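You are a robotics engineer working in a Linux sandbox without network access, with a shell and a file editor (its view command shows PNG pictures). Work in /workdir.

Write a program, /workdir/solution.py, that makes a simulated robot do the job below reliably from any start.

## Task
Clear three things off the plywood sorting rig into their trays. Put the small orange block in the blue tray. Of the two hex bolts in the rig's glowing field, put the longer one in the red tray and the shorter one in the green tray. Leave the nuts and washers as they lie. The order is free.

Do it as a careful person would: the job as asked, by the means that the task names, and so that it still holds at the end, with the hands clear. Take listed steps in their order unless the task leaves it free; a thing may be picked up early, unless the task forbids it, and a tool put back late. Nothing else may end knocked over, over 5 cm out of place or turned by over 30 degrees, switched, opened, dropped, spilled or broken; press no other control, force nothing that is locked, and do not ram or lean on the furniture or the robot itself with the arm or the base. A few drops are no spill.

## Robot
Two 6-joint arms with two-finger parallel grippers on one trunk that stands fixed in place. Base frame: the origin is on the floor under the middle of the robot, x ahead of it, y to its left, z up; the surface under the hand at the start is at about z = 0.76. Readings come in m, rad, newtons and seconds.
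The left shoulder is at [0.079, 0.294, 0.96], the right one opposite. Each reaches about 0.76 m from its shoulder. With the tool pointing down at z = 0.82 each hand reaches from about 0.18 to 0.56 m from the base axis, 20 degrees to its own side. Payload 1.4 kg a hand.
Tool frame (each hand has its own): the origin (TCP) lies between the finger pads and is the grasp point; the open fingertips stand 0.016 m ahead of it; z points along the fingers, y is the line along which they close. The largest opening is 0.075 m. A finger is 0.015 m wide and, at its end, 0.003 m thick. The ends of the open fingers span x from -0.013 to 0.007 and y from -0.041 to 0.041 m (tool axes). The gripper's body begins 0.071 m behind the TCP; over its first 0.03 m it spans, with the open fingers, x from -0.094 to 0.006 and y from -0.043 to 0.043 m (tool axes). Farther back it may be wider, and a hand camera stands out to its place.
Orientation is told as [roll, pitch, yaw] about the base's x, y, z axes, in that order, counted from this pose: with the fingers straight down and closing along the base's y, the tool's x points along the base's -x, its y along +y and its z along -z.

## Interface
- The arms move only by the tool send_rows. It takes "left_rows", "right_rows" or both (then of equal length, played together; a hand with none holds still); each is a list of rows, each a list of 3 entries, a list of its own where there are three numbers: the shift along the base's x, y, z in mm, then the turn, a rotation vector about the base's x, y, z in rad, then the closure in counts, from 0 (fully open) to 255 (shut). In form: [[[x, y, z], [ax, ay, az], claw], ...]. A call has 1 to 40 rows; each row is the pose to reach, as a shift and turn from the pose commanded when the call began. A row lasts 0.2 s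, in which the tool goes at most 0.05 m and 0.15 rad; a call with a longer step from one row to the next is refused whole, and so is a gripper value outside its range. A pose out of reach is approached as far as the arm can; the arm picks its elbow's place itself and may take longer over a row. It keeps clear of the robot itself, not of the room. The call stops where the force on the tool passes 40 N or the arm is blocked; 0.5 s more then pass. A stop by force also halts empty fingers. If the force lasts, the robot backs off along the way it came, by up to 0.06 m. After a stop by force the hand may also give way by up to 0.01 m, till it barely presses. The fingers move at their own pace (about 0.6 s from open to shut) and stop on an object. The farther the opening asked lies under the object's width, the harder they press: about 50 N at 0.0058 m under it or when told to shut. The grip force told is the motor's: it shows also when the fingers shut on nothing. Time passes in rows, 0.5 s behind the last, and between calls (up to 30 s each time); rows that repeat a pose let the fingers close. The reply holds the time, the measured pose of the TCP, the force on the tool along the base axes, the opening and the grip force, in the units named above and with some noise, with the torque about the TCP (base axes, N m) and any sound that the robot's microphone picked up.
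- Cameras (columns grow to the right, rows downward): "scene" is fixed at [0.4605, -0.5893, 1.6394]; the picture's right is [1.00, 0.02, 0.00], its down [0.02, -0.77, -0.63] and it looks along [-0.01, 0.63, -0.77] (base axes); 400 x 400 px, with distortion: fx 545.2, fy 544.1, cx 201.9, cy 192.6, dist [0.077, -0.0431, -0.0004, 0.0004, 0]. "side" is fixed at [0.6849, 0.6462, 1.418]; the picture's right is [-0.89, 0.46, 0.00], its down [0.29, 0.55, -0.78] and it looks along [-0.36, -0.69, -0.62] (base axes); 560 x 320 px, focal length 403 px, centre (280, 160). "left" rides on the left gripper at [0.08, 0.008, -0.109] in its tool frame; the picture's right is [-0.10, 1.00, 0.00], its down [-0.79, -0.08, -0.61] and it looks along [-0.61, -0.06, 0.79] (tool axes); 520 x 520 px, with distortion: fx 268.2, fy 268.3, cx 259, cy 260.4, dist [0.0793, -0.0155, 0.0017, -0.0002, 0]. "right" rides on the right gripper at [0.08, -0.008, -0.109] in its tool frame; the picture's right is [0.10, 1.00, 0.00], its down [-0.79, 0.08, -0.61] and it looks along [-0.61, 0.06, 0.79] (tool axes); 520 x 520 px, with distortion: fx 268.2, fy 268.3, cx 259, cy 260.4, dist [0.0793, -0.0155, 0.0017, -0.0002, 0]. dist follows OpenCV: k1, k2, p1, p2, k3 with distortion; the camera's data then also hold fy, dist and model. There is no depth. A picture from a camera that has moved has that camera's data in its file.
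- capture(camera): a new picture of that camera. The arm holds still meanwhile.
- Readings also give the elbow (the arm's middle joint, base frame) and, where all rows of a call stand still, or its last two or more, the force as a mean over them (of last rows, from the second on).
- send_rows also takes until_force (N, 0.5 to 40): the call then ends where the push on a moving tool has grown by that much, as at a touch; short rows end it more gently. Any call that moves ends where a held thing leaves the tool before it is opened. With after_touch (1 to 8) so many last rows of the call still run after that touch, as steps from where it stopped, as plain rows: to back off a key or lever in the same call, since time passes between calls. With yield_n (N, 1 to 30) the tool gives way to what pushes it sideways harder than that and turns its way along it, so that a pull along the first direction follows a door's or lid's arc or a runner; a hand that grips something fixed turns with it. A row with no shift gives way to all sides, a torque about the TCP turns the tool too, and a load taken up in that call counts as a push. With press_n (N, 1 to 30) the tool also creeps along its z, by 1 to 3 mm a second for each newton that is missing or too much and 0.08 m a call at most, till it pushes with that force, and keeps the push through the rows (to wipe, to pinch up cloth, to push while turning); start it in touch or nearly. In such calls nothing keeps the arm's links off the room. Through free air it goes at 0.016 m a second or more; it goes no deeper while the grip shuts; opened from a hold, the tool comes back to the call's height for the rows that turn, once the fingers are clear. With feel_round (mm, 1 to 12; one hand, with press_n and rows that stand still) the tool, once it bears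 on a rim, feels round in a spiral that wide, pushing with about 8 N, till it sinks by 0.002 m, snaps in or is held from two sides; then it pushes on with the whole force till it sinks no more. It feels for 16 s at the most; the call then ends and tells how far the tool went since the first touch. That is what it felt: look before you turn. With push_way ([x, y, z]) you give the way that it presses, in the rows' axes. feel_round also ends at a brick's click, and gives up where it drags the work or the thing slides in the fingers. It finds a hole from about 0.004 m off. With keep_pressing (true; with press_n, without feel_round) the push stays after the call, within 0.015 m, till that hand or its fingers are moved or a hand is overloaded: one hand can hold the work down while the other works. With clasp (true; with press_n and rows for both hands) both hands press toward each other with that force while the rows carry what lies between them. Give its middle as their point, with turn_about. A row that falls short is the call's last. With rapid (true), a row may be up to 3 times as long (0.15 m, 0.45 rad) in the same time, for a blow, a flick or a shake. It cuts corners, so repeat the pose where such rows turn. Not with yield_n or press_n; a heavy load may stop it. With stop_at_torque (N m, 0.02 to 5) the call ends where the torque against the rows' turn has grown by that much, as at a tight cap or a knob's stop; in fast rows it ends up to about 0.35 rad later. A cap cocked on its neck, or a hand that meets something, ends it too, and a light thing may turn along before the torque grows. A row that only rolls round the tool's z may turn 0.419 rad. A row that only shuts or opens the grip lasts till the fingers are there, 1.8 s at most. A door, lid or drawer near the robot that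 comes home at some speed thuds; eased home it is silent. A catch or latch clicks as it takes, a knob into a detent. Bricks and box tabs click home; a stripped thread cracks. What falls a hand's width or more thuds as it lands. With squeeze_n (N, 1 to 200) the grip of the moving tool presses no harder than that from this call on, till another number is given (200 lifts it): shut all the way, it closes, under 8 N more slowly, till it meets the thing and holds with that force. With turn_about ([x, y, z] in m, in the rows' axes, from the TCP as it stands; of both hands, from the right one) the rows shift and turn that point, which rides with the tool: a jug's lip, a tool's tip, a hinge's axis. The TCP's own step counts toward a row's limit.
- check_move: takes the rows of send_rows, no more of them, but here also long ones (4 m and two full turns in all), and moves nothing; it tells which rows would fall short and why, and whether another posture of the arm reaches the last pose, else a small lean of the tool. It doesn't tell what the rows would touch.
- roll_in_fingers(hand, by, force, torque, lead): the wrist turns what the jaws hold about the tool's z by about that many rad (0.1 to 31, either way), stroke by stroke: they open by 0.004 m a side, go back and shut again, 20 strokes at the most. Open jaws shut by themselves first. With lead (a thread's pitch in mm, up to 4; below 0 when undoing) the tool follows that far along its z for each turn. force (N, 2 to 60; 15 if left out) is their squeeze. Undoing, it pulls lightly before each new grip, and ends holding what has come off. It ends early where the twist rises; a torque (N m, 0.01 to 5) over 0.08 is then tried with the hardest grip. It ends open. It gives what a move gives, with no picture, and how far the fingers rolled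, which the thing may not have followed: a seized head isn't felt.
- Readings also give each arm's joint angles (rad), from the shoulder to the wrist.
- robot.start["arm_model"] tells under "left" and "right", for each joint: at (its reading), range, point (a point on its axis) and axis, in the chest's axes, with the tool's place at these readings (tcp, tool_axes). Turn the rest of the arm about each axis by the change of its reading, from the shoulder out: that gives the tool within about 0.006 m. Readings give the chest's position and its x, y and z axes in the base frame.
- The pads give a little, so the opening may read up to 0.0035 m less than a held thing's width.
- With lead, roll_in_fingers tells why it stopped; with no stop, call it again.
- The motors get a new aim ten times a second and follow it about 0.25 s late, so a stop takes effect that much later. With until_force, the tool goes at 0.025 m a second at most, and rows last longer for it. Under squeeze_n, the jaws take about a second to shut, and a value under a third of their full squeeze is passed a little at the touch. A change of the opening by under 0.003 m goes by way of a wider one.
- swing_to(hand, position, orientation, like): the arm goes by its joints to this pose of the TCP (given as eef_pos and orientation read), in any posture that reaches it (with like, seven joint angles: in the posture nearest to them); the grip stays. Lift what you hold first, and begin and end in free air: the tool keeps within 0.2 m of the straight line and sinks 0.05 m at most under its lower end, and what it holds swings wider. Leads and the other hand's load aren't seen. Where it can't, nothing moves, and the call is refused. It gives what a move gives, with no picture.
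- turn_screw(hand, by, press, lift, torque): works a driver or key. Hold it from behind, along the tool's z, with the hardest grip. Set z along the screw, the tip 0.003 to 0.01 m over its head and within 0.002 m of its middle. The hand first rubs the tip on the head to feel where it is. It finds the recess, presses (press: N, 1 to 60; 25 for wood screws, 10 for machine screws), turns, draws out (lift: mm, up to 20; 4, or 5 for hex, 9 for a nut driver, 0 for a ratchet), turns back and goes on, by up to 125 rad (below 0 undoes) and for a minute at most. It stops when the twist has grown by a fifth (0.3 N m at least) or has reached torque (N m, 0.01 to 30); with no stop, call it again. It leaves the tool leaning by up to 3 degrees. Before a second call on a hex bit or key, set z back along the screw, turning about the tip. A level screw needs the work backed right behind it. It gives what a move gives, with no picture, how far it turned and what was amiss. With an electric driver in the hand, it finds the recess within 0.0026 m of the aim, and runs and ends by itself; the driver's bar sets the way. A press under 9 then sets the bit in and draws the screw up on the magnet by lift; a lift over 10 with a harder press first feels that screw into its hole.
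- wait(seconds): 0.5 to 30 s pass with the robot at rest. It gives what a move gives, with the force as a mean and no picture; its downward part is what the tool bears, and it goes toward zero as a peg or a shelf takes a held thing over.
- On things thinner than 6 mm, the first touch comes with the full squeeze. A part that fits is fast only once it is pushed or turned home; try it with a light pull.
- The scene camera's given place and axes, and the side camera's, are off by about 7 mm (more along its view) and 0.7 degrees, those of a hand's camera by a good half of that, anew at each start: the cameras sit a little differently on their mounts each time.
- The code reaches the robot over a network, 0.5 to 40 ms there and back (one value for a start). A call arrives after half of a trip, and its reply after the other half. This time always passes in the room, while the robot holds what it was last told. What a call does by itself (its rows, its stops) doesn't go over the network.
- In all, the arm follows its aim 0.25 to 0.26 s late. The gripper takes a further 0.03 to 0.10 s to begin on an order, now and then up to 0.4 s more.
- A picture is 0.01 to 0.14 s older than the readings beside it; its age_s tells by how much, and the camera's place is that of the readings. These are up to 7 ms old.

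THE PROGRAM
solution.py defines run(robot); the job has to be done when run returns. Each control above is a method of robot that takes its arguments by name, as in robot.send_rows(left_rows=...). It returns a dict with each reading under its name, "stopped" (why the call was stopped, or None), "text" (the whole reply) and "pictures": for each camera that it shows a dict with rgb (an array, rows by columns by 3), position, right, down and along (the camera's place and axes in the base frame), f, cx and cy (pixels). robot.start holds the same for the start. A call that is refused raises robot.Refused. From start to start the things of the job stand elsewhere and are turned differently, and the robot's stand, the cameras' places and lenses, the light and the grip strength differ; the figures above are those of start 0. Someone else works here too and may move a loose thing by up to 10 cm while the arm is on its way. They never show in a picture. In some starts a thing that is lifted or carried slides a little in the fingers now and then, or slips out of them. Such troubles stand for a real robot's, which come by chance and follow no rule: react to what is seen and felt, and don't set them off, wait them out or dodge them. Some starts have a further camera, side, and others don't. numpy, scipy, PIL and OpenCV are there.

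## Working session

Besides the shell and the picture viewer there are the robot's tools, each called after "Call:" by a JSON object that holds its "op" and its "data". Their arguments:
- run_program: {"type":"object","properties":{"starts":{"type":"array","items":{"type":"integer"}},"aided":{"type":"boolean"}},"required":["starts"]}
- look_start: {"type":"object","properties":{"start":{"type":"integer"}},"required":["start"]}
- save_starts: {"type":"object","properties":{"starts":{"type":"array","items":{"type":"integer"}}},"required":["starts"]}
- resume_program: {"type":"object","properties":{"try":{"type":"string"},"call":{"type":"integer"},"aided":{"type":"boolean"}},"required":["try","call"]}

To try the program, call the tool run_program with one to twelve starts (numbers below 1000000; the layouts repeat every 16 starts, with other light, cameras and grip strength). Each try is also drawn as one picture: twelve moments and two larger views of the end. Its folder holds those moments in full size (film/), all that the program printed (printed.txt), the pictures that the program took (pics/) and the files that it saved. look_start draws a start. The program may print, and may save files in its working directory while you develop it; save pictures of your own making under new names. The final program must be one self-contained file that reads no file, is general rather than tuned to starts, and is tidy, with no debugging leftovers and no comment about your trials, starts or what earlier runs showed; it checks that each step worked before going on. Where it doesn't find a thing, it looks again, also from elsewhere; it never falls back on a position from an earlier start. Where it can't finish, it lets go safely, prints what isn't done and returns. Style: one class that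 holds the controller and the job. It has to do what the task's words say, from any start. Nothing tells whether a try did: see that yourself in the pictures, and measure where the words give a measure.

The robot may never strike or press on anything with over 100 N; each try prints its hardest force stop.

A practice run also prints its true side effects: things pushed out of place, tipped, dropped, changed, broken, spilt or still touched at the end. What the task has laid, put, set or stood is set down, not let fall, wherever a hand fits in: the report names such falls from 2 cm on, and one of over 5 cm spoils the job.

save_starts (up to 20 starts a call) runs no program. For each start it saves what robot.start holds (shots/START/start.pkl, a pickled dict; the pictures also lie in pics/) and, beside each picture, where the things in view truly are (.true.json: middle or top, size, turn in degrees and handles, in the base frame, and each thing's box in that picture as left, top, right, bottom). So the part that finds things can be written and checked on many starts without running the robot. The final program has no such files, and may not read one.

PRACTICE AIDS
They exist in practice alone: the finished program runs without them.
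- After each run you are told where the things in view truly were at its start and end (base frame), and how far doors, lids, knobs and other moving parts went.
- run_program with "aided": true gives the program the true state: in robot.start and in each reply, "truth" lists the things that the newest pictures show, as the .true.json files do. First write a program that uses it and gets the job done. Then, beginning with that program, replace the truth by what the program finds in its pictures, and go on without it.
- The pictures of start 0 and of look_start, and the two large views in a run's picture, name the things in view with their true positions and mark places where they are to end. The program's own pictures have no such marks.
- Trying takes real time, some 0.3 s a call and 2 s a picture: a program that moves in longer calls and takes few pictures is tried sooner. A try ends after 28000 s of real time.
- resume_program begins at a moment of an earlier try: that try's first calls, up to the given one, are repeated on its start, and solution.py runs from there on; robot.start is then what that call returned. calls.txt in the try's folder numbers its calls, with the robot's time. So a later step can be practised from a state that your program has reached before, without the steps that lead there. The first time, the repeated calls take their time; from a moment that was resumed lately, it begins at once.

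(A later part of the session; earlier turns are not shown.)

```bash
cd /workdir/dev && cat src/a_geometry.py src/b_calib.py
```

```text
"""Clear the orange block and the two hex bolts off the sorting rig into their trays.

Places are given in the rig frame, in metres: its origin is the middle of the nearer glowing
field, x points away from the robot and z up. The arms' readings are only roughly true, so every
picture that shows the field is used to correct them against its bright edges.
"""
from contextlib import suppress
from functools import lru_cache
from types import SimpleNamespace as Record

import cv2
import numpy as np
from scipy.linalg import block_diag
from scipy.optimize import minimize
from scipy.spatial.transform import Rotation

# The rig and the table it stands on.
RIG_LEVEL = 0.82
TABLE = -0.06
TRAY_FLOOR = TABLE + 0.004
FIELD_SIDE = 0.05145
# Each lit field: near end, far end, and the top edge (x, z) of the wall that may hide the near end.
FIELDS = ((-0.0413, 0.0413, (-0.0544, 0.01685)), (0.05985, 0.16635, (0.05025, 0.0065)))
# Fixed solids: x range, y range, height at the first corner, and its rise along x and along y.
SOLIDS = (
    ((-0.080, 0.240), (-0.274, 0.090), 0.0, 0.0, 0.0),  # board
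    ((-0.078, -0.015), (-0.161, -0.066), 0.010, 0.062, 0.0),  # ramp
    ((-0.058, -0.0413), (-0.072, 0.072), 0.023, -0.022, 0.0),  # walls round the fields
    ((0.166, 0.190), (-0.072, 0.072), 0.020, 0.0, 0.0),
    ((-0.058, 0.190), (-0.072, -FIELD_SIDE), 0.022, 0.0, -0.021),
    ((-0.058, 0.190), (FIELD_SIDE, 0.072), 0.001, 0.0, 0.021),
    ((0.0413, 0.060), (-0.072, 0.072), 0.008, 0.0, 0.0),  # divider
    ((0.018, 0.122), (-0.222, -0.075), 0.012, 0.0, 0.0),  # plate
    ((0.068, 0.222), (-0.242, -0.188), 0.035, 0.0, 0.0),  # wires
    ((-0.140, 0.035), (0.220, 0.425), 0.000, 0.030, 0.0),  # console
    ((-0.116, -0.060), (0.025, 0.240), -0.044, 0.0, 0.0),  # cable
)
# Boxes to keep clear of: the lamp, its beam and its post; the trunk, in the base frame.
LAMP = (((-0.040, -0.052, 0.325), (0.100, 0.000, 0.400)),
        ((0.054, -0.052, 0.350), (0.100, 0.092, 0.400)),
        ((0.054, 0.064, 0.000), (0.250, 0.094, 0.400)))
TRUNK = (((-0.5, -0.42, 0.0), (0.155, 0.42, 1.09)),)
LAMPLIT = ((-0.18, -0.36, TABLE), (0.26, 0.12, 0.03))
MAP_CORNER, MAP_SHAPE, MAP_CELL = np.array([-0.65, -0.75]), (950, 1400), 0.001

# The things of the job.
TRAY_SIZES = {'red': (0.074, 0.104, 0.028), 'green': (0.074, 0.104, 0.028),
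              'blue': (0.140, 0.090, 0.022)}
TRAY_WALL = 0.003
BLOCK_SIZES = ((0.022, 0.022, 0.027), (0.027, 0.022, 0.022))
HEAD_RADIUS, HEAD_THICKNESS, SHANK_RADIUS = 0.0075, 0.0053, 0.0038
BOLT_LENGTHS = {'long bolt': 0.020, 'short bolt': 0.012}
NUT_HEIGHT = 0.0065
FARTHEST_ROLL = 0.3
GOALS = {'block': 'blue', 'long bolt': 'red', 'short bolt': 'green'}
# Bounds on each colour: weights of log(red / green), log(blue / green) and 1 that sum above zero.
COLOURS = {'red': ((1.0, 0.5, -0.34),), 'green': ((-1.0, -0.5, -0.32), (-1.0, 0.0, 0.1)),
           'blue': ((-0.7, 0.7, -0.06),),
           'block': ((0.45, -0.9, -0.9), (1.0, 0.0, -0.25), (-1.0, -0.5, 0.4))}

# The hand, in its tool frame.
FINGERS_DOWN = np.diag([-1.0, 1.0, -1.0])
FULL_OPENING = 0.075
GRIP_FORCE = 25
TIP = np.array([0.006, 0.0, 0.016])
CAMERA_PLACE = np.array([0.08, 0.008, -0.109])
CAMERA_AXES = np.array([[-0.0974, 0.9952, -0.0006], [-0.7873, -0.0774, -0.6117],
                        [-0.6088, -0.0591, 0.7911]]).T
# A finger's cuts from the tip back: z, x of the edge far from the camera, thickness.
FINGER_CUTS = np.array([[0.016, -0.006, 0.0028], [0.011, -0.0107, 0.00375],
                        [0.004, -0.0173, 0.005], [-0.004, -0.025, 0.0063],
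                        [-0.014, -0.034, 0.0087], [-0.026, -0.046, 0.014],
                        [-0.050, -0.068, 0.023], [-0.071, -0.088, 0.023]])
FINGER_INNER_EDGE = np.array([[0.006, 0.0, 0.016], [-0.006, 0.00015, 0.016],
                              [-0.021, 0.0005, 0.0], [-0.040, 0.002, -0.020]])
HAND_BOXES = (((-0.094, -0.045, -0.200), (0.006, 0.045, -0.065)),
              ((0.075, -0.022, -0.135), (0.105, 0.022, -0.105)),
              ((0.006, -0.020, -0.160), (0.085, 0.020, -0.122)))
# Balls round the two wrist motors, while the last two joints stand straight.
WRIST_MOTORS, WRIST_RADIUS = np.array([[-0.112, 0.0, -0.166], [-0.044, 0.0, -0.24]]), 0.046
STRAIGHT_WRIST = np.array([np.pi / 2, 0.0])

# The joints, from the shoulder out.
OFFSET_SPREAD = np.radians([1.0, 1.3, 1.5, 3.2, 2.2, 2.4])
FRICTION_LAG = np.array([0.0015, 0.017, 0.007, 0.010, 0.005, 0.004])
LEAST_ELBOW_BEND = 0.56
MOST_INWARD_TURN = 1.3
LARGEST_JUMP = 0.007


# ---------------------------------------------------------------- frames and arms

def turn(vector):
    return Rotation.from_rotvec(vector).as_matrix()


def frame(axes=np.eye(3), origin=(0.0, 0.0, 0.0)):
    """One or many 4 x 4 poses."""
    axes, origin = np.asarray(axes), np.asarray(origin)
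    pose = np.zeros(np.broadcast_shapes(axes.shape[:-2], origin.shape[:-1]) + (4, 4))
    pose[..., :3, :3], pose[..., :3, 3], pose[..., 3, 3] = axes, origin, 1.0
    return pose


def apply(pose, points):
    moved = np.atleast_2d(points) @ pose[..., :3, :3].swapaxes(-1, -2) + pose[..., None, :3, 3]
    return moved if np.ndim(points) > 1 else moved[..., 0, :]


def difference(pose, start):
    """Shift and rotation vector that lead from start to pose."""
    spin = Rotation.from_matrix(pose[..., :3, :3] @ start[..., :3, :3].swapaxes(-1, -2))
    return np.concatenate([pose[..., :3, 3] - start[..., :3, 3], spin.as_rotvec()], axis=-1)


def raised(pose, height):
    return frame(origin=np.multiply.outer(height, [0.0, 0.0, 1.0])) @ pose


def tool_axes(heading, tilt, roll=0.0):
    """Fingers tilted from straight down toward a heading, then rolled; in degrees."""
    angles = np.stack(np.broadcast_arrays(heading, np.negative(tilt), roll), axis=-1)
    return Rotation.from_euler('ZYZ', angles, degrees=True).as_matrix() @ FINGERS_DOWN


def grid(*values):
    """All combinations of the values, one flat array for each."""
    return [axis.ravel() for axis in np.meshgrid(*values, indexing='ij')]


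def forward(arm, joints):
    pose = np.eye(4)
    for twist, angle in zip(arm.twists, np.moveaxis(joints - arm.zero, -1, 0)):
        angle = angle[..., None, None]
        pose = pose @ (np.eye(4) + np.sin(angle) * twist + (1 - np.cos(angle)) * (twist @ twist))
    return pose @ arm.tool


def error_spread(arm):
    """Covariance of an arm's joint offsets and of a shift that mostly undoes them at its start pose."""
    places = forward(arm, arm.zero + 1e-5 * np.eye(7, 6, -1))[:, :3, 3]
    effect = np.eye(9)
    effect[6:, :6] = (places[0] - places[1:]).T / 1e-5
    return effect @ np.diag(np.r_[OFFSET_SPREAD, 0.006, 0.006, 0.006]) ** 2 @ effect.T


def inverse(arm, poses, seed, low, high):
    """Joints within the limits for the poses, and by how much each is missed.

    The fingertips' place counts for more than the way they point.
    """
    def marks(pose):
        axes = pose[..., :3, :3].reshape(pose.shape[:-2] + (9,))
        return np.concatenate([apply(pose, TIP), 0.03 * axes], axis=-1)

    goal = marks(poses)
    joints = np.clip(np.broadcast_to(seed, goal.shape[:-1] + (6,)), low, high)
    for _ in range(22):
        probes = marks(forward(arm, joints[..., None, :] + 1e-5 * np.eye(7, 6, -1)))
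        error = (goal - probes[..., 0, :])[..., None]
        slope = (probes[..., 1:, :] - probes[..., :1, :]) / 1e-5
        pull = (slope @ error)[..., 0]
        slope[((joints <= low) & (pull <= 0)) | ((joints >= high) & (pull >= 0))] = 0
        step = np.linalg.solve(slope @ slope.swapaxes(-1, -2) + 2e-6 * np.eye(6), slope @ error)
        step = step[..., 0] / np.maximum(1.0, np.abs(step).max(-2) / 0.35)
        joints = np.clip(joints + step, low, high)
    return joints, np.linalg.norm(goal - marks(forward(arm, joints)), axis=-1)


# ---------------------------------------------------------------- shapes

def box(low, high):
    return np.stack(grid(*zip(low, high)), axis=-1)


def beads(corners, spacing):
    """Points along a chain of straight lines."""
    return np.concatenate([np.linspace(a, b, int(np.linalg.norm(b - a) / spacing) + 2)[:-1]
                           for a, b in zip(corners, corners[1:])] + [corners[-1:]])


def finger_points(opening):
    """Points along the edges of each of the two fingers."""
    z, far, thickness = FINGER_CUTS.T
    points = []
    for y in (0 * z, thickness):
        edge = np.concatenate([np.c_[0 * z + TIP[0], y, z][::-1], np.c_[far, y, z]])
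        points += [beads(edge[:5], 0.006), beads(edge[4:12], 0.002), beads(edge[11:], 0.006)]
    finger = np.concatenate(points) + [0.0, opening / 2, 0.0]
    return [finger, finger * [1, -1, 1]]


def hand_points(opening):
    bodies = [beads(box(*ends)[[0, 1, 3, 2, 6, 7, 5, 4, 0, 2, 3, 7, 6, 4, 5, 1]], 0.012)
              for ends in HAND_BOXES]
    return np.concatenate(finger_points(opening) + bodies)


def box_shape(size):
    half = np.array(size[:2]) / 2
    return [box([*-half, 0.0], [*half, size[2]])]


def prism(radius, sides, ends):
    angle, along = grid(np.arange(sides) * 2 * np.pi / sides, ends)
    return np.c_[along, radius * np.cos(angle), radius * np.sin(angle)]


def bolt_shape(length, upright):
    """Head and shank of a bolt that stands on its head, or lies with its tip toward x."""
    parts = [prism(HEAD_RADIUS, 6, (-HEAD_THICKNESS, 0.0)), prism(SHANK_RADIUS, 10, (0.0, length))]
    droop = np.arcsin(np.clip((0.866 * HEAD_RADIUS - SHANK_RADIUS) / length, 0.0, 0.5))
    parts = [part @ turn([0.0, -np.pi / 2 if upright else droop, 0.0]).T for part in parts]
    return [part - [parts[0][:, 0].mean(), 0.0, np.concatenate(parts)[:, 2].min()] for part in parts]


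def solid_shape(xs, ys, height, rise_x, rise_y):
    corners = box([xs[0], ys[0], TABLE], [xs[1], ys[1], height])
    corners[1::2, 2] += [0.0, rise_y, rise_x, rise_x + rise_y]
    return corners


def placed(shape, place):
    """The convex parts of a shape at a place (x, y, z of its foot, and heading)."""
    cos, sin = np.cos(place[3]), np.sin(place[3])
    return [part @ np.array([[cos, sin, 0], [-sin, cos, 0], [0, 0, 1]]) + place[:3]
            for part in shape]


# ---------------------------------------------------------------- the height map

def cells(points):
    index = np.rint((points[..., :2] - MAP_CORNER) / MAP_CELL).astype(np.int32)
    index = np.clip(index, 0, np.array(MAP_SHAPE, np.int32) - 1)
    return index[..., 0], index[..., 1]


def fixed_ground():
    ground = np.full(MAP_SHAPE, TABLE, np.float32)
    for xs, ys, height, rise_x, rise_y in SOLIDS:
        (i0, i1), (j0, j1) = cells(np.c_[xs, ys])
        top = height + np.linspace(0, rise_x, i1 - i0)[:, None] + np.linspace(0, rise_y, j1 - j0)
        ground[i0:i1, j0:j1] = np.maximum(ground[i0:i1, j0:j1], top)
    return ground


def paint(ground, part, height):
    rows, columns = cells(part)
    cv2.fillConvexPoly(ground, cv2.convexHull(np.c_[columns, rows]), float(height))


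def side_room(ground, points, most):
    """How many cells each set of points can shift sideways and stay above ground; -1 if none."""
    index, room = cells(points), np.full(len(points), -1)
    for step in range(most + 1):
        room += (points[..., 2] > ground[index]).all(-1)
        brush = cv2.MORPH_RECT if step % 2 else cv2.MORPH_CROSS
        ground = cv2.dilate(ground, cv2.getStructuringElement(brush, (3, 3)))
    return room


def needed_lift(ground, points, margin):
    """How far each set of points must rise to keep a margin from the ground."""
    size = 2 * int(margin / MAP_CELL) + 1
    widened = cv2.dilate(ground, np.ones((size, size), np.uint8))
    return (widened[cells(points)] + margin - points[..., 2]).max(-1)


def gap(points, boxes):
    """The least distance from each set of points to the boxes."""
    return np.min([np.linalg.norm(points - points.clip(*ends), axis=-1).min(-1) for ends in boxes], 0)


def hidden(ground, points, eye):
    """Which points the ground hides from an eye."""
    way = (eye - points) / np.linalg.norm(eye - points, axis=1, keepdims=True)
    line = points[:, None] + way[:, None] * np.arange(0.004, 0.12, 0.002)[:, None]
    return (line[..., 2] < ground[cells(line)] - 0.006).any(1)


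def roof(heights):
    """The lowest concave curve over the heights."""
    index, result = np.arange(len(heights)), heights.copy()
    for first, last in zip(*np.triu_indices(len(heights), 2)):
        span = index[first:last + 1]
        result[span] = np.maximum(result[span], np.linspace(heights[first], heights[last], len(span)))
    return result


# ---------------------------------------------------------------- pictures

def make_view(picture, pose):
    """An undistorted picture with its camera; 'seen' marks the pixels that can be trusted."""
    lens = np.array([[picture['f'], 0, picture['cx']],
                     [0, picture.get('fy', picture['f']), picture['cy']], [0, 0, 1]], float)
    rgb = np.asarray(picture['rgb'], np.float32)
    distortion = np.array(picture.get('dist', np.zeros(5)), float)
    maps = cv2.initUndistortRectifyMap(lens, distortion, None, lens, rgb.shape[1::-1], cv2.CV_32FC1)
    seen = cv2.remap(np.ones(rgb.shape[:2], np.float32), *maps, cv2.INTER_LINEAR) > 0.99
    rgb = cv2.remap(rgb, *maps, cv2.INTER_CUBIC, borderMode=cv2.BORDER_REPLICATE).clip(0, 255)
    return Record(rgb=rgb, lens=lens, pose=pose, seen=seen, anchored=False, evidence={})


def project(lens, pose, points):
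    local = (points - pose[:3, 3]) @ pose[:3, :3]
    return (local / np.maximum(local[..., 2:], 0.01)) @ lens[:2].T


def silhouette(size, lens, pose, parts):
    mask = np.zeros(size, np.uint8)
    for part in parts:
        corners = (project(lens, pose, part).clip(-2000, 2000) * 16).astype(np.int32)
        cv2.fillConvexPoly(mask, cv2.convexHull(corners), 1, shift=4)
    return mask


def disc(radius):
    return cv2.getStructuringElement(cv2.MORPH_ELLIPSE, (2 * radius + 1,) * 2)


def grown(mask, pixels):
    return cv2.dilate(mask.astype(np.uint8), disc(pixels)) > 0


def sample(image, pixels):
    return cv2.remap(image, pixels.astype(np.float32), None, cv2.INTER_LINEAR,
                     borderMode=cv2.BORDER_REPLICATE)


def seen_at(view, image, points):
    """The values of an image where a grid of points shows in the view; 0 outside of it."""
    return sample(np.pad(image, 1).astype(np.float32), project(view.lens, view.pose, points) + 1)


def glow(view):
    """Each pixel's colours as shares of those of the lit field."""
    smooth, brush = cv2.GaussianBlur(view.rgb, (0, 0), 1.0), np.ones((5, 5))
    low, high = cv2.erode(smooth, brush), cv2.dilate(smooth, brush)
    level = low[..., :2].min(2) * view.seen * ((high - low).max(2) < 12)
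    colour = np.median(smooth[level >= 0.88 * level.max()], axis=0)
    return (view.rgb / np.maximum(colour, 150.0)).astype(np.float32)


def lit_outlines(eye):
    """The four edges round what an eye at this place sees of each lit field, as pairs of ends."""
    outlines = []
    for near, far, (wall_x, wall_z) in FIELDS:
        shade = eye[0] + (wall_x - eye[0]) * eye[2] / max(eye[2] - wall_z, 1e-4)
        start = max(near, shade)
        if start < far - 0.01:
            corners = np.array([[start, -FIELD_SIDE, 0], [far, -FIELD_SIDE, 0],
                                [far, FIELD_SIDE, 0], [start, FIELD_SIDE, 0]])
            edges = np.stack([corners, np.roll(corners, -1, axis=0)], axis=1)
            if shade > near:
                edges[3] += (eye - edges[3]) * wall_z / eye[2]
            outlines.append(edges)
    return outlines


def edge_marks(edges, count):
    """Points along straight edges, each with a second point just beyond it for the direction."""
    share = ((np.arange(count) + 0.5) / count)[:, None, None] + np.array([[0.0], [1e-3]])
    return np.concatenate([a + (b - a) * share for a, b in edges])


def with_normals(marks):
    along = marks[:, 1] - marks[:, 0]
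    along /= np.linalg.norm(along, axis=1, keepdims=True) + 1e-12
    return marks[:, 0], np.c_[-along[:, 1], along[:, 0]]


def edge_offsets(image, strength, pixels, normals, reach):
    """How far along each normal the strongest edge lies, and whether there is one.

    strength takes the profiles across the edge, in half pixels, and rates each inner sample.
    """
    steps = np.arange(-reach - 4.5, reach + 4.6, 0.5)
    rating, allowed = strength(sample(image, pixels[:, None] + normals[:, None] * steps[:, None]))
    steps = steps[6:-6]
    merit = np.where(allowed & (abs(steps) <= reach), rating * (1 - 0.02 * abs(steps)), 0.0)
    peak = steps[merit.argmax(1)]
    weight = rating.clip(0) ** 2 * (abs(steps - peak[:, None]) <= 1.5)
    return (weight * steps).sum(1) / (weight.sum(1) + 1e-9), merit.max(1) > 0


def glow_edge(profile):
    drop = profile[:, 5:-7] - profile[:, 7:-5]
    return drop, (profile[:, :-12] > 0.9) & (profile[:, 12:] < 0.75) & (drop > 0.08)


def colour_edge(profile):
    change = np.linalg.norm(profile[:, 5:-7] - profile[:, 7:-5], axis=2)
    return change, change > 4


def fit_edges(model, measure, guess, mean, spread, reaches):
    """Robust update of an uncertain state from edges in a picture.

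    model gives the edge marks in pixels for a state, measure the offsets to the edges seen.
    Returns the state, its covariance and which marks agree with it.
    """
    trust = np.linalg.inv(spread)
    for reach in reaches:
        pixels, normals = with_normals(model(guess))
        offsets, found = measure(pixels, normals, reach)
        slope = np.array([((model(guess + nudge)[:, 0] - pixels) * normals).sum(1) / 1e-6
                          for nudge in 1e-6 * np.eye(len(guess))]).T
        step = np.zeros(len(guess))
        for _ in range(5):
            weight = 2.0 * found / (1 + ((offsets - slope @ step) * 6 / reach) ** 2)
            information = trust + slope.T * weight @ slope
            step = np.linalg.solve(information, slope.T @ (weight * offsets) + trust @ (mean - guess))
        guess = guess + step
    return guess, np.linalg.inv(information), found & (abs(offsets - slope @ step) < 0.8)


def fit_mount(view, nominal, opening):
    """The hand camera's pose in the tool frame, from the outline of the open fingers."""
    z, _, thickness = FINGER_CUTS[5::-1].T
    outline = np.concatenate([np.c_[0 * z + TIP[0], thickness, z], FINGER_INNER_EDGE])
    outline = outline + [0.0, opening / 2, 0.0]
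    marks = np.concatenate([edge_marks(zip(line, line[1:]), 6)
                            for line in (outline, (outline * [1, -1, 1])[::-1])])

    def mount(error):
        return frame(turn(error[3:]) @ nominal[:3, :3], nominal[:3, 3] + error[:3])

    def model(error):
        return project(view.lens, mount(error), marks)

    shade = cv2.GaussianBlur(np.log(view.rgb.mean(2) + 15), (0, 0), 0.6)
    shifts = np.stack(grid(np.arange(-26, 27), np.arange(-26, 27)), axis=-1)
    sight = TIP - nominal[:3, 3]
    guesses = []
    for share in np.linspace(-0.1, 0.1, 11):
        pixels, normals = with_normals(model(np.r_[sight * share, 0, 0, 0]))
        outside, inside = (sample(shade, shifts[:, None] + pixels + side * normals) for side in (2, -2))
        score = (outside - inside).clip(-0.3, 0.3).mean(1)
        aside = nominal[:3, :2] @ shifts[score.argmax()] * (sight @ nominal[:3, 2]) / view.lens[0, 0]
        guesses.append((score.max(), np.r_[sight * share - aside * (1 - share), 0, 0, 0]))
    image = cv2.GaussianBlur(view.rgb, (0, 0), 0.6)
    error, _, agree = fit_edges(
        model, lambda *where: edge_offsets(image, colour_edge, *where),
        max(guesses, key=lambda guess: guess[0])[1], np.zeros(6),
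        np.diag([0.005] * 3 + [0.004] * 3) ** 2, (4, 3, 2, 2, 2))
    return mount(error), agree.mean()
```

```bash
cd /workdir/dev && cat src/c_things.py
```

```text
# ---------------------------------------------------------------- finding things

def find_glow(view):
    """Where the two lit fields lie in the view's own frame: merit, x, y and heading."""
    cell, half = 0.003, 200
    x, y = np.meshgrid(*[np.arange(-half, half + 1) * cell] * 2, indexing='ij')
    lit = ((glow(view).min(2) > 0.93) * 2.0 - 1.0) * view.seen
    plan = seen_at(view, lit, np.stack([x, y, 0 * x], axis=-1))
    x, y = (axis[half - 66:half + 67, half - 66:half + 67] for axis in (x, y))
    found = []
    for heading in np.radians(np.arange(-30, 31, 5)):
        along, across = x * np.cos(heading) + y * np.sin(heading), y * np.cos(heading) - x * np.sin(heading)
        inside = np.any([(along > near) & (along < far) for near, far, _ in FIELDS], 0) & (abs(across) < FIELD_SIDE)
        template = np.where(inside, 1.0, -1.0 * grown(inside, 5)).astype(np.float32)
        score = cv2.matchTemplate(plan, template, cv2.TM_CCORR) / abs(template).sum()
        place = (np.array(np.unravel_index(score.argmax(), score.shape)) + 66 - half) * cell
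        found.append(np.r_[score.max(), place, heading])
    return max(found, key=lambda entry: entry[0])


def covered(view, parts):
    return silhouette(view.seen.shape, view.lens, view.pose, parts) > 0


def colour_evidence(view, name):
    """Each patch of the colour counts as a whole, since glossy faces and holes do not show it.

    Out of the lamp's warm light the block looks paler.
    """
    light = np.log(cv2.GaussianBlur(view.rgb, (0, 0), 0.9) + 8)
    bounds = np.array(COLOURS[name])
    margins = (light[..., ::2] - light[..., 1:2]) @ bounds[:, :2].T + bounds[:, 2]
    if name == 'block':
        margins += [0.35, 0.08, 0.0] * ~covered(view, [box(*LAMPLIT)])[..., None]
    margin = margins.min(2)
    if name == 'blue':
        margin -= np.clip(0.5 * np.percentile(margin[view.seen], 30) + 0.12, -0.05, 0.08)
    patches = cv2.morphologyEx(((margin > 0.04) & view.seen).astype(np.uint8), cv2.MORPH_OPEN, disc(1))
    for outline in cv2.findContours(patches, cv2.RETR_EXTERNAL, cv2.CHAIN_APPROX_SIMPLE)[0]:
        cv2.fillPoly(patches, [cv2.convexHull(outline) if name in TRAY_SIZES else outline], 1)
    return np.where(patches, 1.0, margin / 0.07)


def specks(image):
    """How much each pixel stands out from every long straight line that runs through it."""
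    image, angles = image.clip(0, 255).astype(np.uint8), np.arange(24) * np.pi / 24
    lines = [cv2.line(np.zeros((45, 45), np.uint8), (22 - end).tolist(), (22 + end).tolist(), 1)
             for end in np.rint(22 * np.c_[np.cos(angles), np.sin(angles)]).astype(int)]
    low = np.max([cv2.morphologyEx(image, cv2.MORPH_OPEN, line) for line in lines], 0)
    high = np.min([cv2.morphologyEx(image, cv2.MORPH_CLOSE, line) for line in lines], 0)
    return np.linalg.norm(high.astype(np.float32) - low, axis=2)


def steel_evidence(view):
    """Small parts show dark or glinting on the lit fields, and elsewhere as specks full of edges."""
    smooth = cv2.GaussianBlur(view.rgb, (0, 0), 0.9)
    exposure = np.sqrt(cv2.GaussianBlur(view.rgb.max(2), (0, 0), 12) + 30)
    edges = np.linalg.norm(np.gradient(np.sqrt(smooth + 4), axis=(0, 1)), axis=(0, 3)) / exposure
    light = np.log(smooth + 10)
    odd = (specks(16 * np.sqrt(smooth)) / (16 * exposure)
           + specks(128 + 70 * (light - light.mean(2, keepdims=True))) / 70)
    result = np.minimum((cv2.erode(cv2.dilate(edges, disc(4)), disc(5)) - 0.035) / 0.015,
                        (cv2.morphologyEx(odd, cv2.MORPH_CLOSE, disc(4)) - 0.22) / 0.08)
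    ramp, *walls = [solid_shape(*solid).clip([-1, -1, 0], 1) for solid in SOLIDS[1:7]]
    result[covered(view, [ramp] + walls)] = 0
    if view.anchored:
        shares = glow(view)
        fields = covered(view, [outline[:, 0] for outline in lit_outlines(view.pose[:3, 3])])
        fields = ~grown(~fields, 2) & ~covered(view, [ramp])
        result[fields] = np.maximum((0.72 - shares.min(2)) / 0.12, (shares.max(2) - 1.14) / 0.05)[fields]
    return result


def evidence(view, name):
    """Per pixel, from 1 where it looks like the thing to -1 where not; 0 where it cannot tell."""
    key = name if name in COLOURS else 'steel'
    if key not in view.evidence:
        image = colour_evidence(view, name) if name in COLOURS else steel_evidence(view)
        view.evidence[key] = (image.clip(-1, 1) * view.seen).astype(np.float32)
    return view.evidence[key]


def forms(name):
    """The ways in which a thing may rest, each with the turn after which it looks the same."""
    if name in TRAY_SIZES:
        shapes = [(box_shape(TRAY_SIZES[name]), np.pi)]
    elif name in BOLT_LENGTHS:
        shapes = [(bolt_shape(BOLT_LENGTHS[name], False), 2 * np.pi),
                  (bolt_shape(BOLT_LENGTHS[name], True), np.pi / 3)]
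    elif name == 'block':
        shapes = [(box_shape(size), np.pi) for size in BLOCK_SIZES]
    else:
        shapes = [([np.roll(prism(HEAD_RADIUS, 6, (0.0, NUT_HEIGHT)), -1, axis=1)], np.pi / 3)]
    return [Record(name=name, shape=shape, period=period) for shape, period in shapes]


@lru_cache(maxsize=None)
def extent(name):
    return np.linalg.norm(np.concatenate(forms(name if name in COLOURS else 'long bolt')[0].shape), axis=1).max()


def middle_of(thing):
    return np.mean([part.mean(0) for part in placed(thing.shape, thing.place)], axis=0)


def in_field(point):
    return FIELDS[0][0] - 0.005 < point[0] < FIELDS[1][1] and abs(point[1]) < FIELD_SIDE + 0.005


def in_tray(tray, point):
    local = (point - tray.place[:3]) @ turn([0.0, 0.0, tray.place[3]])
    return (abs(local[..., :2]) < np.array(TRAY_SIZES[tray.name][:2]) / 2 - TRAY_WALL).all(-1)


def close_ups(views, name, point):
    """The evidence round a point, as if each camera looked straight at it, all at one scale."""
    result = []
    for view in views:
        sight = point - view.pose[:3, 3]
        distance = np.linalg.norm(sight)
        pose = frame(turn(np.cross(view.pose[:3, 2], sight / distance)) @ view.pose[:3, :3], view.pose[:3, 3])
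        lens = np.diag([50 * distance / extent(name)] * 2 + [1.0])
        lens[:2, 2] = 90 - project(lens, pose, point)
        warp = lens @ pose[:3, :3].T @ view.pose[:3, :3] @ np.linalg.inv(view.lens)
        result.append(Record(seen=cv2.warpPerspective(evidence(view, name), warp, (180, 180)),
                             lens=lens, pose=pose))
    return result


def overlap(patches, form, place):
    parts = placed(form.shape, place)
    return sum(patch.seen[covered(patch, parts)].sum() for patch in patches)


def rate(patches, form, place):
    """A thing at a place; its quality is 1 if all of it and nothing round it looks like it."""
    inside, around = [], []
    for patch in patches:
        mask = covered(patch, placed(form.shape, place))
        inside.append(patch.seen[~grown(~mask, 3)])
        around.append(patch.seen[grown(mask, 6) & ~grown(mask, 2)])
    inside, around = np.concatenate(inside), np.concatenate(around)
    shown = abs(inside).sum() / (len(inside) + 1)
    inside, around = (part.sum() / max(abs(part).sum(), 0.6 * len(part), 1) for part in (inside, around))
    quality = inside - (1 + around) / 2
    return Record(name=form.name, shape=form.shape, place=place, shown=shown, inside=inside,
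                  quality=quality, merit=quality + 0.3 * np.log(max(overlap(patches, form, place), 1)))


def settle(patches, form, place):
    """The thing of this form that covers the most evidence near a place."""
    steps = np.diag([0.15 * extent(form.name)] * 3 + [0.2])[[0, 1, 3]]
    best = minimize(lambda move: -overlap(patches, form, place + move @ steps), np.zeros(3),
                    method='Nelder-Mead',
                    options={'initial_simplex': np.eye(4, 3, -1), 'xatol': 0.02, 'fatol': 5.0})
    return rate(patches, form, place + best.x @ steps)


def floor_spots(floor, middle, reach, cell):
    """A square grid of points on the floor, and which of them lie where a thing can rest."""
    steps = np.arange(-reach, reach, cell)
    points = np.stack([*np.meshgrid(middle[0] + steps, middle[1] + steps), np.zeros((len(steps),) * 2)], -1)
    points[..., 2] = floor[cells(points)]
    uneven = cv2.morphologyEx(floor, cv2.MORPH_GRADIENT, np.ones((5, 5)))[cells(points)]
    return points, (points[..., 2] < 0.001) & (uneven < 0.002) & (abs(points[..., 2] + 0.035) > 0.015)


def search(name, views, floor, middle, reach):
    """The things within reach of a point that might be this one, the likeliest first.

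    Where the glow shows its outline, a part that fits a nut or the other bolt better is named so.
    Views without the glow disagree a little on places, so each of them also judges by itself.
    """
    size, bolt = extent(name), name in BOLT_LENGTHS
    lift = [0.0, 0.0, forms(name)[0].shape[0][:, 2].mean()]
    points, level = floor_spots(floor, middle, reach, size / 16)
    plan = np.mean([seen_at(view, evidence(view, name), points + lift) for view in views], axis=0)
    plan = cv2.GaussianBlur(plan, (0, 0), 5.0 if name in TRAY_SIZES else 2.5)
    plan = np.where(level, plan - 0.5 * cv2.GaussianBlur(plan.clip(0), (0, 0), 12.0), -1.0)
    fits, bulk = [], cv2.dilate(floor, disc(3)) + 0.006
    for _ in range(16 if bolt else 5):
        row, column = map(int, np.unravel_index(plan.argmax(), plan.shape))
        if plan[row, column] < -0.3:
            break
        spot = points[row, column]
        cv2.circle(plan, (column, row), 7 if bolt else 14, -1.0, -1)
        if all(hidden(bulk, spot[None] + lift, view.pose[:3, 3]) for view in views):
            continue
        patches = close_ups(views, name, spot + lift)
        rivals = ['nut', *BOLT_LENGTHS] if bolt and in_field(spot) else [name]
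        for form in [form for rival in rivals for form in forms(rival)]:
            places = [np.r_[spot, heading] for heading in np.arange(0, form.period - 0.1, np.pi / 6)]
            places.sort(key=lambda place: -overlap(patches, form, place))
            fits += [settle(patches, form, place) for place in places[:1 + (len(places) > 4)]]
    found = []
    for thing in sorted(fits, key=lambda thing: -thing.merit):
        if all(np.linalg.norm(middle_of(thing) - middle_of(other)) > 0.5 * size for other in found):
            found.append(thing)
    if len(views) > 1 and not all(view.anchored for view in views):
        for thing in found:
            patches = close_ups(views, name, middle_of(thing))
            alone = [settle([patch], thing, thing.place).quality for patch in patches]
            thing.quality = max(thing.quality, np.mean(alone))
    return found


def convincing(thing):
    """On the glow a bolt must be dark all over, but may touch its neighbours."""
    if thing.name in BOLT_LENGTHS and in_field(thing.place):
        return thing.inside > 0.93
    return thing.name != 'nut' and thing.quality > 0.7 and thing.shown > 0.5


def find_litter(views, floor, thing, known):
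    """Points on the floor under the small parts in a tray or round a bolt, but for the known ones."""
    tray = thing.name in TRAY_SIZES
    points, level = floor_spots(floor, thing.place, 0.085 if tray else 0.05, MAP_CELL / 1.5)
    if tray:
        level &= in_tray(thing, points)
    parts = [part for other in known for part in placed(other.shape, other.place)]
    lowest = points + [0.0, 0.0, 0.0015]
    shown = np.array([seen_at(view, evidence(view, 'steel'), lowest) for view in views])
    explained = np.array([seen_at(view, grown(covered(view, parts), 2), lowest) > 0 for view in views])
    litter = level & (shown >= 0).all(0) & ((shown > 0) & ~explained).any(0)
    litter = cv2.morphologyEx(litter.astype(np.uint8), cv2.MORPH_OPEN, np.ones((2, 2))) > 0
    return points[litter]


def grips(thing):
    """The ways to take a thing: heading of the hand, the play in it, and what the fingers span."""
    parts, heading = placed(thing.shape, thing.place), np.degrees(thing.place[3])

    def grip(points, heading, play, strictness, tip_height, beyond=0.0, merit=0.0):
        middle = np.mean([part.mean(0) for part in points], axis=0)
        return Record(points=np.concatenate(points), middle=middle, heading=heading, play=play,
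                      strictness=strictness, tip_height=tip_height, beyond=beyond, merit=merit)

    if len(parts) == 1:
        return [grip(parts, heading + side, 20, 0.25, 0.005) for side in (0, 90)]
    head, shank = parts
    if np.ptp(head[:, 2]) < 1.1 * HEAD_THICKNESS:
        return [grip([shank], heading, 90, 0.0, 0.008)]
    return [grip([head], heading, 25, 0.06, 0.0015),
            grip([head[::2], shank[1::2]], heading + 90, 10, 0.15, 0.0016, 0.0014, -0.3)]
```

```bash
cd /workdir/dev && sed -n 1,400p src/d_control.py
```

```text
# ---------------------------------------------------------------- the controller and the job

class Sorter:
    def __init__(self, robot):
        self.robot = robot
        self.reading = dict(robot.start)
        self.arms = [self.make_arm('left', 0), self.make_arm('right', 1)]
        # Each arm's joint offsets and shift, then the rig's place and heading in the base frame.
        self.state = np.r_[np.zeros(18), 0.6, 0.0, RIG_LEVEL, 0.0]
        self.spread = block_diag(*map(error_spread, self.arms), np.diag([0.04, 0.04, 0.003, 0.06]) ** 2)
        self.fixed = fixed_ground()
        self.things = {}
        self.litter = {}
        self.last_seen = {name: np.zeros(3) for name in BOLT_LENGTHS}
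        self.misses = []
        self.alarms = []
        self.done = set()

    # ---- what the readings tell

    def make_arm(self, name, number):
        model, side = self.reading['arm_model'][name], 1 - 2 * number
        used = [i for i, (low, high) in enumerate(model['range']) if high > low]
        chest = frame(np.array(self.reading['chest axes']).T, self.reading['chest position'])
        points = apply(chest, np.array(model['point'])[used])
        twists = np.zeros((6, 4, 4))
        for twist, point, axis in zip(twists, points, np.array(model['axis'])[used] @ chest[:3, :3].T):
            twist[:3, :3] = np.cross(np.eye(3), axis / np.linalg.norm(axis))
            twist[:3, 3] = -twist[:3, :3] @ point
        tool_turn = Rotation.from_matrix(np.array(model['tool_axes']).T).as_matrix()
        mirror = np.array([1, side, 1])
        camera_turn = Rotation.from_matrix(CAMERA_AXES * mirror[:, None] * [side, 1, 1]).as_matrix()
        low, high = np.array(model['range'])[used].T + [[0.08], [-0.08]]
        high[0], low[2], low[4], high[4] = MOST_INWARD_TURN, LEAST_ELBOW_BEND, 0.45, np.pi - 0.45
        arm = Record(name=name, side=side, used=used, share=slice(9 * number, 9 * number + 6),
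                     shift=slice(9 * number + 6, 9 * number + 9), barred=[],
                     zero=np.array(model['at'])[used], twists=twists, low=low, high=high,
                     tool=chest @ frame(tool_turn, model['tcp']), shoulder=points[0],
                     mount=frame(camera_turn, CAMERA_PLACE * mirror),
                     lag=np.array([FRICTION_LAG, -FRICTION_LAG]), opening=FULL_OPENING, load=None,
                     anchored=False, steady=False, handicap=0, views=[])
        arm.joints = arm.aim = self.read_joints(arm)
        home = frame(tool_axes(15 * side, 0), arm.shoulder + [0.2, 0.13 * side, 0.08])
        arm.home = inverse(arm, home, arm.zero, low, high)[0]
        return arm

    def read_pose(self, arm):
        axes = Rotation.from_euler('xyz', self.reading[arm.name + '_orientation']).as_matrix()
        return frame(axes @ FINGERS_DOWN, self.reading[arm.name + '_eef_pos'])

    def read_joints(self, arm):
        """The coarse joint readings, refined by the reading of the tool's pose."""
        told = np.array(self.reading[arm.name + '_joint angles'])[arm.used]
        probes = difference(forward(arm, told + 1e-5 * np.eye(7, 6, -1)), self.read_pose(arm))
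        probes /= np.repeat([1.5e-4, 7e-4], 3)
        slope = (probes[1:] - probes[0]) / 1e-5
        return told - np.linalg.solve(slope @ slope.T + np.eye(6) / 8e-4 ** 2, slope @ probes[0])

    def width(self, arm):
        return self.reading[arm.name + '_width']

    def note(self, arm, reply):
        """Take in the readings after a move; the joint offsets grow less sure with it."""
        self.reading.update(reply)
        before, arm.joints = arm.joints, self.read_joints(arm)
        drift = min(0.0008 + 0.005 * np.linalg.norm(arm.joints - before), 0.004)
        self.spread[arm.share, arm.share] += np.eye(6) * drift ** 2
        if arm.load and self.width(arm) < 0.004:
            print(f'The {arm.load.name} slipped out of the {arm.name} hand.')
            self.last_seen[arm.load.name], arm.load = self.tip(arm), None

    def rig_pose(self, state=None):
        state = self.state if state is None else state
        return frame(turn([0.0, 0.0, state[-1]]), state[-4:-1])

    def tool_pose(self, arm, joints=None, state=None):
        """Where the tool truly is, in the rig frame, when the joints read so."""
        joints = arm.joints if joints is None else joints
        state = self.state if state is None else state
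        true_pose = frame(origin=state[arm.shift]) @ forward(arm, joints + state[arm.share])
        return np.linalg.inv(self.rig_pose(state)) @ true_pose

    def tip(self, arm):
        return apply(self.tool_pose(arm), TIP)

    def solve(self, arm, poses, seed=None, held=()):
        """Joint readings for true poses and the miss of each; held joints stay as in the seed."""
        seed = np.array([0.0, 0.6, 1.3, 0.7, np.pi / 2, 0.0]) if seed is None else seed
        offsets, low, high = self.state[arm.share], arm.low.copy(), arm.high.copy()
        for joint in held:
            low[joint] = high[joint] = seed[joint]
        poses = frame(origin=-self.state[arm.shift]) @ self.rig_pose() @ poses
        joints, miss = inverse(arm, poses, seed + offsets, low + offsets, high + offsets)
        return joints - offsets, miss

    def clearance(self, arm, joints, points):
        """How far the wrist and these points of the hand keep from the lamp and its stand."""
        straight = joints.copy()
        straight[:, 4:] = STRAIGHT_WRIST - self.state[arm.share][4:]
        wrist = apply(self.tool_pose(arm, straight), WRIST_MOTORS)
        return np.minimum(gap(points, LAMP), gap(wrist, LAMP) - WRIST_RADIUS)

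    def intrudes(self, arm, joints, points, margin):
        in_trunk = gap(apply(self.rig_pose(), points), TRUNK) == 0
        return in_trunk | (self.clearance(arm, joints, points) < margin)

    def reachable(self, arm, poses):
        """Joints for the poses, and which of them reach theirs in a posture that has not failed."""
        joints, miss = self.solve(arm, poses)
        fresh = [np.abs(joints - barred).max(1) > 0.12 for barred in arm.barred]
        return joints, np.all([miss < 0.0003, *fresh], axis=0)

    def bearing(self, arm, point):
        way = point - apply(np.linalg.inv(self.rig_pose()), arm.shoulder)
        return np.degrees(np.arctan2(way[1], way[0]))

    # ---- moving

    def floor(self):
        """Heights of the table, the rig and the trays."""
        floor = self.fixed.copy()
        for name in TRAY_SIZES.keys() & self.things.keys():
            size, place = np.array(TRAY_SIZES[name]), self.things[name].place
            paint(floor, placed(box_shape(size), place)[0], TABLE + size[2] + 0.002)
            paint(floor, placed(box_shape(size - 2 * TRAY_WALL), place)[0], TRAY_FLOOR)
        return np.maximum(floor, self.fixed)

    def ground(self, without=None, litter_height=NUT_HEIGHT):
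        """Heights of all that is known to stand about."""
        ground = self.floor()
        loose = [part for name, thing in self.things.items() if name in GOALS and name != without
                 for part in placed(thing.shape, thing.place)]
        for part in loose:
            paint(ground, part, part[:, 2].max())
        for points in self.litter.values():
            np.maximum.at(ground, cells(points), points[:, 2] + litter_height)
        return ground

    def body(self, arm):
        """Points on the hand and on what it holds."""
        if arm.load is None:
            return hand_points(arm.opening)
        return np.concatenate([hand_points(self.width(arm)), arm.load.points])

    def play(self, arm, aims, pace=0.03, **options):
        """Command these joints in turn; False if the robot stopped short."""
        rows = []
        for start, end in zip([arm.aim] + aims, aims):
            poses = forward(arm, np.linspace(start, end, 9))
            steps = np.linalg.norm(difference(poses[1:], poses[:-1]).reshape(-1, 2, 3), axis=2)
            count = int((8 * steps / [pace, 4 * pace]).max()) + 1
            rows += list(np.linspace(start, end, count + 1)[1:])
        closure = int(round(255 * (1 - arm.opening / FULL_OPENING)))
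        for first in range(0, len(rows), 40):
            chunk = np.array(rows[first:first + 40])
            moves = difference(forward(arm, chunk), forward(arm, arm.aim))
            options[arm.name + '_rows'] = [[(1000 * move[:3]).tolist(), move[3:].tolist(), closure]
                                           for move in moves]
            reply = self.robot.send_rows(**options)
            self.note(arm, reply)
            arm.aim = chunk[-1]
            astray = [hand for hand in self.arms if f'{hand.name} hand out of reach' in reply['text']]
            if reply['stopped'] or astray:
                for hand in astray or [arm]:
                    self.take_hold_of_aim(hand)
                return False
        return True

    def take_hold_of_aim(self, arm):
        """Make the commanded pose a known one again: the pose where the arm stands."""
        arm.aim = arm.joints
        pose = forward(arm, arm.aim)
        angles = Rotation.from_matrix(pose[:3, :3] @ FINGERS_DOWN).as_euler('xyz')
        with suppress(self.robot.Refused):
            self.note(arm, self.robot.swing_to(hand=arm.name, position=pose[:3, 3].tolist(),
                                               orientation=angles.tolist(),
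                                               like=list(self.reading[arm.name + '_joint angles'])))

    def drive(self, arm, path, pace=0.03):
        """Take the joints along a path, aiming ahead by what friction holds each of them back."""
        path = np.array([arm.joints, *path])
        steps, rest = np.diff(path, axis=0), arm.lag.mean(0)
        leads = rest + np.clip(steps / 0.001, -1, 1) * (arm.lag[0] - rest)
        aims = [path[0] + leads[0], *(path[1:] + leads)]
        if not self.play(arm, aims + [aims[-1]] * 2 + [path[-1] + rest], pace):
            return False
        miss = np.linalg.norm(self.tip(arm) - apply(self.tool_pose(arm, path[-1]), TIP))
        if miss > 0.016:
            self.take_hold_of_aim(arm)
            return False
        if len(steps) == 1 and miss < 0.008:
            for lag, sign in zip(arm.lag, (1, -1)):
                learnt = lag + 0.3 * (path[-1] - arm.joints) * (sign * steps[0] > 0.004)
                lag[:] = sign * np.clip(sign * learnt, 0.4 * FRICTION_LAG, 1.6 * FRICTION_LAG)
        return True

    def travel(self, arm, goal):
        """Go to these joints, over the things on the way and back round the lamp."""
        ends = self.tool_pose(arm, np.array([arm.joints, goal]))
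        way = difference(ends[1], ends[0])
        count = int(max(np.linalg.norm(way[:3]) / 0.022, np.linalg.norm(way[3:]) / 0.09)) + 2
        line, points = np.linspace(arm.joints, goal, count), self.body(arm)
        poses, ground, margin = self.tool_pose(arm, line), self.ground(), 0.018 if arm.load else 0.022
        for _ in range(5):
            poses = raised(poses, roof(needed_lift(ground, apply(poses, points), margin).clip(0)))
            line = self.solve(arm, poses, line)[0]
            retreat = (margin - self.clearance(arm, line, apply(poses, points))).clip(0)
            if retreat.max() < 0.003:
                break
            poses = frame(origin=np.outer(roof(retreat), [-1.3, 0.0, 0.0])) @ poses
        arrived = self.drive(arm, [*line, goal], 0.025 if arm.load else 0.035)
        arm.barred += [] if arrived else [goal]
        return arrived

    def nudge(self, arm, pose):
        """A short, exact move. Base and elbow, which are the least exact, rest if they can."""
        joints, miss = self.solve(arm, pose, arm.joints, held=(0, 2))
        if miss > 0.002:
            joints, miss = self.solve(arm, pose, arm.joints)
        return self.drive(arm, [joints], 0.012)

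    def set_fingers(self, arm, opening, **options):
        arm.opening = opening
        return self.play(arm, [arm.aim] * 3, **options)

    def parked(self, arm):
        return np.abs(arm.joints - arm.home).max() < 0.1

    def park(self, arm):
        if not self.parked(arm):
            self.travel(arm, arm.home)

    def make_way_for(self, arm):
        for other in self.arms:
            if other is not arm:
                self.park(other)

    # ---- looking

    def fixed_views(self):
        views = []
        for name in ('scene', 'side'):
            if name in self.robot.start['pictures']:
                picture = self.robot.capture(camera=name)['pictures'][name]
                axes = np.array([picture['right'], picture['down'], picture['along']]).T
                pose = frame(Rotation.from_matrix(axes).as_matrix(), picture['position'])
                views.append(make_view(picture, np.linalg.inv(self.rig_pose()) @ pose))
        return views

    def photograph(self, arm):
        view = make_view(self.robot.capture(camera=arm.name)['pictures'][arm.name], None)
        parts = finger_points(self.width(arm)) + ([arm.load.points] if arm.load else [])
        view.seen &= ~grown(silhouette(view.seen.shape, view.lens, arm.mount, parts), 4)
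        view.seen[int(view.lens[1, 2] + 0.28 * view.lens[1, 1]):] = False
        tip, wider = self.tip(arm), self.spread.copy()
        wider[arm.share, arm.share] += np.eye(6) * np.radians(1.5) ** 2
        view.anchored = self.calibrate(arm, view, self.spread, 3) or self.calibrate(arm, view, wider, 5)
        view.pose, view.jump = self.tool_pose(arm) @ arm.mount, np.linalg.norm(self.tip(arm) - tip)
        if view.anchored:
            arm.steady = view.jump < 2 * LARGEST_JUMP
        return view

    def calibrate(self, arm, view, prior, least_edges):
        """Correct the arm's errors and the rig's place by the edges of the lit fields."""
        def camera(state):
            return self.tool_pose(arm, state=state) @ arm.mount

        def in_sight(points, pose):
            inside = seen_at(Record(lens=view.lens, pose=pose), view.seen, points[None])[0] > 0.99
            return inside & ~hidden(self.fixed, points, pose[:3, 3])

        def measure(pixels, normals, reach):
            return edge_offsets(brightness, glow_edge, pixels, normals, reach)

        guess, brightness = self.state, glow(view).min(2)
        middle = np.array([project(view.lens, camera(guess + nudge), np.array([0.03, 0.0, 0.0]))
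                           for nudge in 1e-5 * np.eye(len(guess) + 1, len(guess), -1)])
        slope = (middle[1:] - middle[0]) / 1e-5
        doubt = int(min(3 * np.sqrt(np.trace(slope.T @ prior @ slope)), 160))
        if not (-40 < middle[0]).all() or (middle[0] > np.array(view.seen.shape[::-1]) + 40).any():
            return False
        for _ in range(2 if doubt > 40 else 1 if doubt > 14 else 0):
            outlines = lit_outlines(camera(guess)[:3, 3])
            if not outlines:
                return False
            shape = silhouette(view.seen.shape, view.lens, camera(guess), [o[:, 0] for o in outlines])
            lit = np.pad(((brightness > 0.85) - 0.3) * view.seen, doubt).astype(np.float32)
            score = cv2.matchTemplate(lit, shape.astype(np.float32), cv2.TM_CCORR)
            marks = edge_marks(np.concatenate(outlines), 4)
            goal = project(view.lens, camera(guess), marks[:, 0]) + cv2.minMaxLoc(score)[3] - doubt
            guess = fit_edges(lambda state: project(view.lens, camera(state), marks),
                              lambda pixels, normals, _: (((goal - pixels) * normals).sum(1), True),
                              guess, self.state, prior, (600, 600))[0]
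        for reaches in ((12, 8, 5), (3, 3)):
            outlines = lit_outlines(camera(guess)[:3, 3])
            if not outlines:
                return False
            marks = edge_marks(np.concatenate(outlines), 24)
            keep = in_sight(marks[:, 0], camera(guess))
            if keep.sum() < 40:
                return False
            guess, spread, agree = fit_edges(lambda state: project(view.lens, camera(state), marks[keep]),
                                             measure, guess, self.state, prior, reaches)
        edges = (np.bincount(np.flatnonzero(keep)[agree] // 24, minlength=8) >= 8).sum()
        surprise = (guess - self.state) @ np.linalg.solve(prior, guess - self.state)
        if agree.mean() < 0.55 or edges < least_edges or surprise > 80:
            return False
        self.state, self.spread, arm.anchored = guess, spread, True
        return True

    def look(self, arm, point, distance=0.23, unlike=(), margin=0.03):
        """A picture of a point from as steeply above as can be, and from a new side; or None."""
        swing, tilt, roll, aside = grid((-25, 0, 25), np.arange(0, 50, 5), (-100, -50, 0, 50, 100),
                                        (-0.3, 0.0, 0.3))
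        axes = tool_axes(self.bearing(arm, point) + swing, tilt, roll)
        gaze = np.c_[aside, 0 * aside - 0.48, 0 * aside + 1] @ arm.mount[:3, :3].T
        gaze = np.einsum('nij,nj->ni', axes, gaze / np.linalg.norm(gaze, axis=1, keepdims=True))
        poses = frame(axes, point - distance * gaze - axes @ arm.mount[:3, 3])
        joints, reached = self.reachable(arm, poses)
        points = apply(poses, self.body(arm))
        cost = np.degrees(np.arccos(-gaze[:, 2])) + 4 * np.abs(joints - arm.joints).max(1) + 10 * abs(aside)
        for view in unlike:
            earlier = (point - view.pose[:3, 3]) / np.linalg.norm(point - view.pose[:3, 3])
            cost += 1.5 * (32 - np.degrees(np.arccos((gaze @ earlier).clip(-1, 1)))).clip(0)
        cost += 25 * hidden(self.floor(), point + 0 * gaze + [0.0, 0.0, 0.004], point - distance * gaze)
        too_low = needed_lift(self.ground(), points, margin) > 0
        cost[~reached | too_low | self.intrudes(arm, joints, points, 0.6 * margin)] = np.inf
        if not np.isfinite(cost.min()):
            return self.look(arm, point, distance + 0.05, unlike, margin) if distance < 0.45 else None
        self.make_way_for(arm)
        self.travel(arm, joints[cost.argmin()])
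        return self.photograph(arm)

    def find_fingers(self, arm):
        """Find how the camera sits on the hand; the open fingers show it best over bare table."""
        picture = self.robot.start['pictures'].get(arm.name)
        for heading in (0, 25, -25, 50, None):
            if picture is not None:
                mount, agreement = fit_mount(make_view(picture, None), arm.mount, self.width(arm))
                if agreement > 0.8:
                    arm.mount = mount
                    return
            if heading is not None:
                self.drive(arm, [arm.home + [0, 0, 0, 0, 0, np.radians(heading)]])
                picture = self.robot.capture(camera=arm.name)['pictures'][arm.name]
        raise RuntimeError(f'the {arm.name} camera does not show its fingers')

    def guess_rig(self, views):
        """Take the rig's rough place from the glow in these views."""
        merit, x, y, heading = max(map(find_glow, views), key=lambda entry: entry[0])
        if merit > 0.12:
            self.state[-4:-2] = apply(self.rig_pose(), np.array([x, y, 0.0]))[:2]
            self.state[-1] += heading * (merit > 0.5)

    def anchor(self, arm):
        """Let an arm measure the lit fields from well above, till a picture confirms its place."""
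        earlier = []
        for aside in (0.0, 0.0, -0.15, 0.15):
            if not arm.steady:
                view = self.look(arm, np.array([0.02, aside, 0.0]), 0.36, earlier, margin=0.08)
                if view and not any(other.anchored for other in self.arms):
                    self.guess_rig([view])
                    self.calibrate(arm, view, self.spread, 5)
                earlier += [view] if view else []
        if not arm.anchored:
            raise RuntimeError(f'the {arm.name} camera does not find the glowing field')

    # ---- finding

    def sightings(self, name, views, middle, reach, least_quality):
        """What might be the thing, the likeliest first; parts known to be others are left out."""
        def is_other(point):
            delivered = [middle_of(self.things[other]) for other in self.done - {name}]
            return (any(np.linalg.norm(point - other) < 0.025 for other in delivered) or
                    (np.linalg.norm(self.litter.get('blue', np.ones((1, 3))) - point, axis=1) < 0.011).any())

        def doubt(thing):
            missed = sum(np.linalg.norm(middle_of(thing) - miss) < 0.015 for miss in self.misses)
            return 0.1 * missed + 2 * np.linalg.norm((middle_of(thing) - middle)[:2]) - thing.merit

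        floor = self.fixed if name in TRAY_SIZES else self.floor()
        found = [thing for thing in search(name, views, floor, middle, reach)
                 if thing.quality > least_quality]
        if name in COLOURS:
            return found
        return sorted((thing for thing in found if not is_other(middle_of(thing))), key=doubt)

    def remember(self, thing):
        self.things[thing.name], self.last_seen[thing.name] = thing, middle_of(thing)

    def work_area(self, x, y):
        """Points on the table, given in the base frame."""
        x, y = grid(x, y)
        return apply(np.linalg.inv(self.rig_pose()), np.c_[x, y, 0 * x + RIG_LEVEL + TABLE])

    def survey(self):
        """Where the fixed cameras show the trays and the block, roughly; the arms keep out of the way."""
        for arm in self.arms:
```

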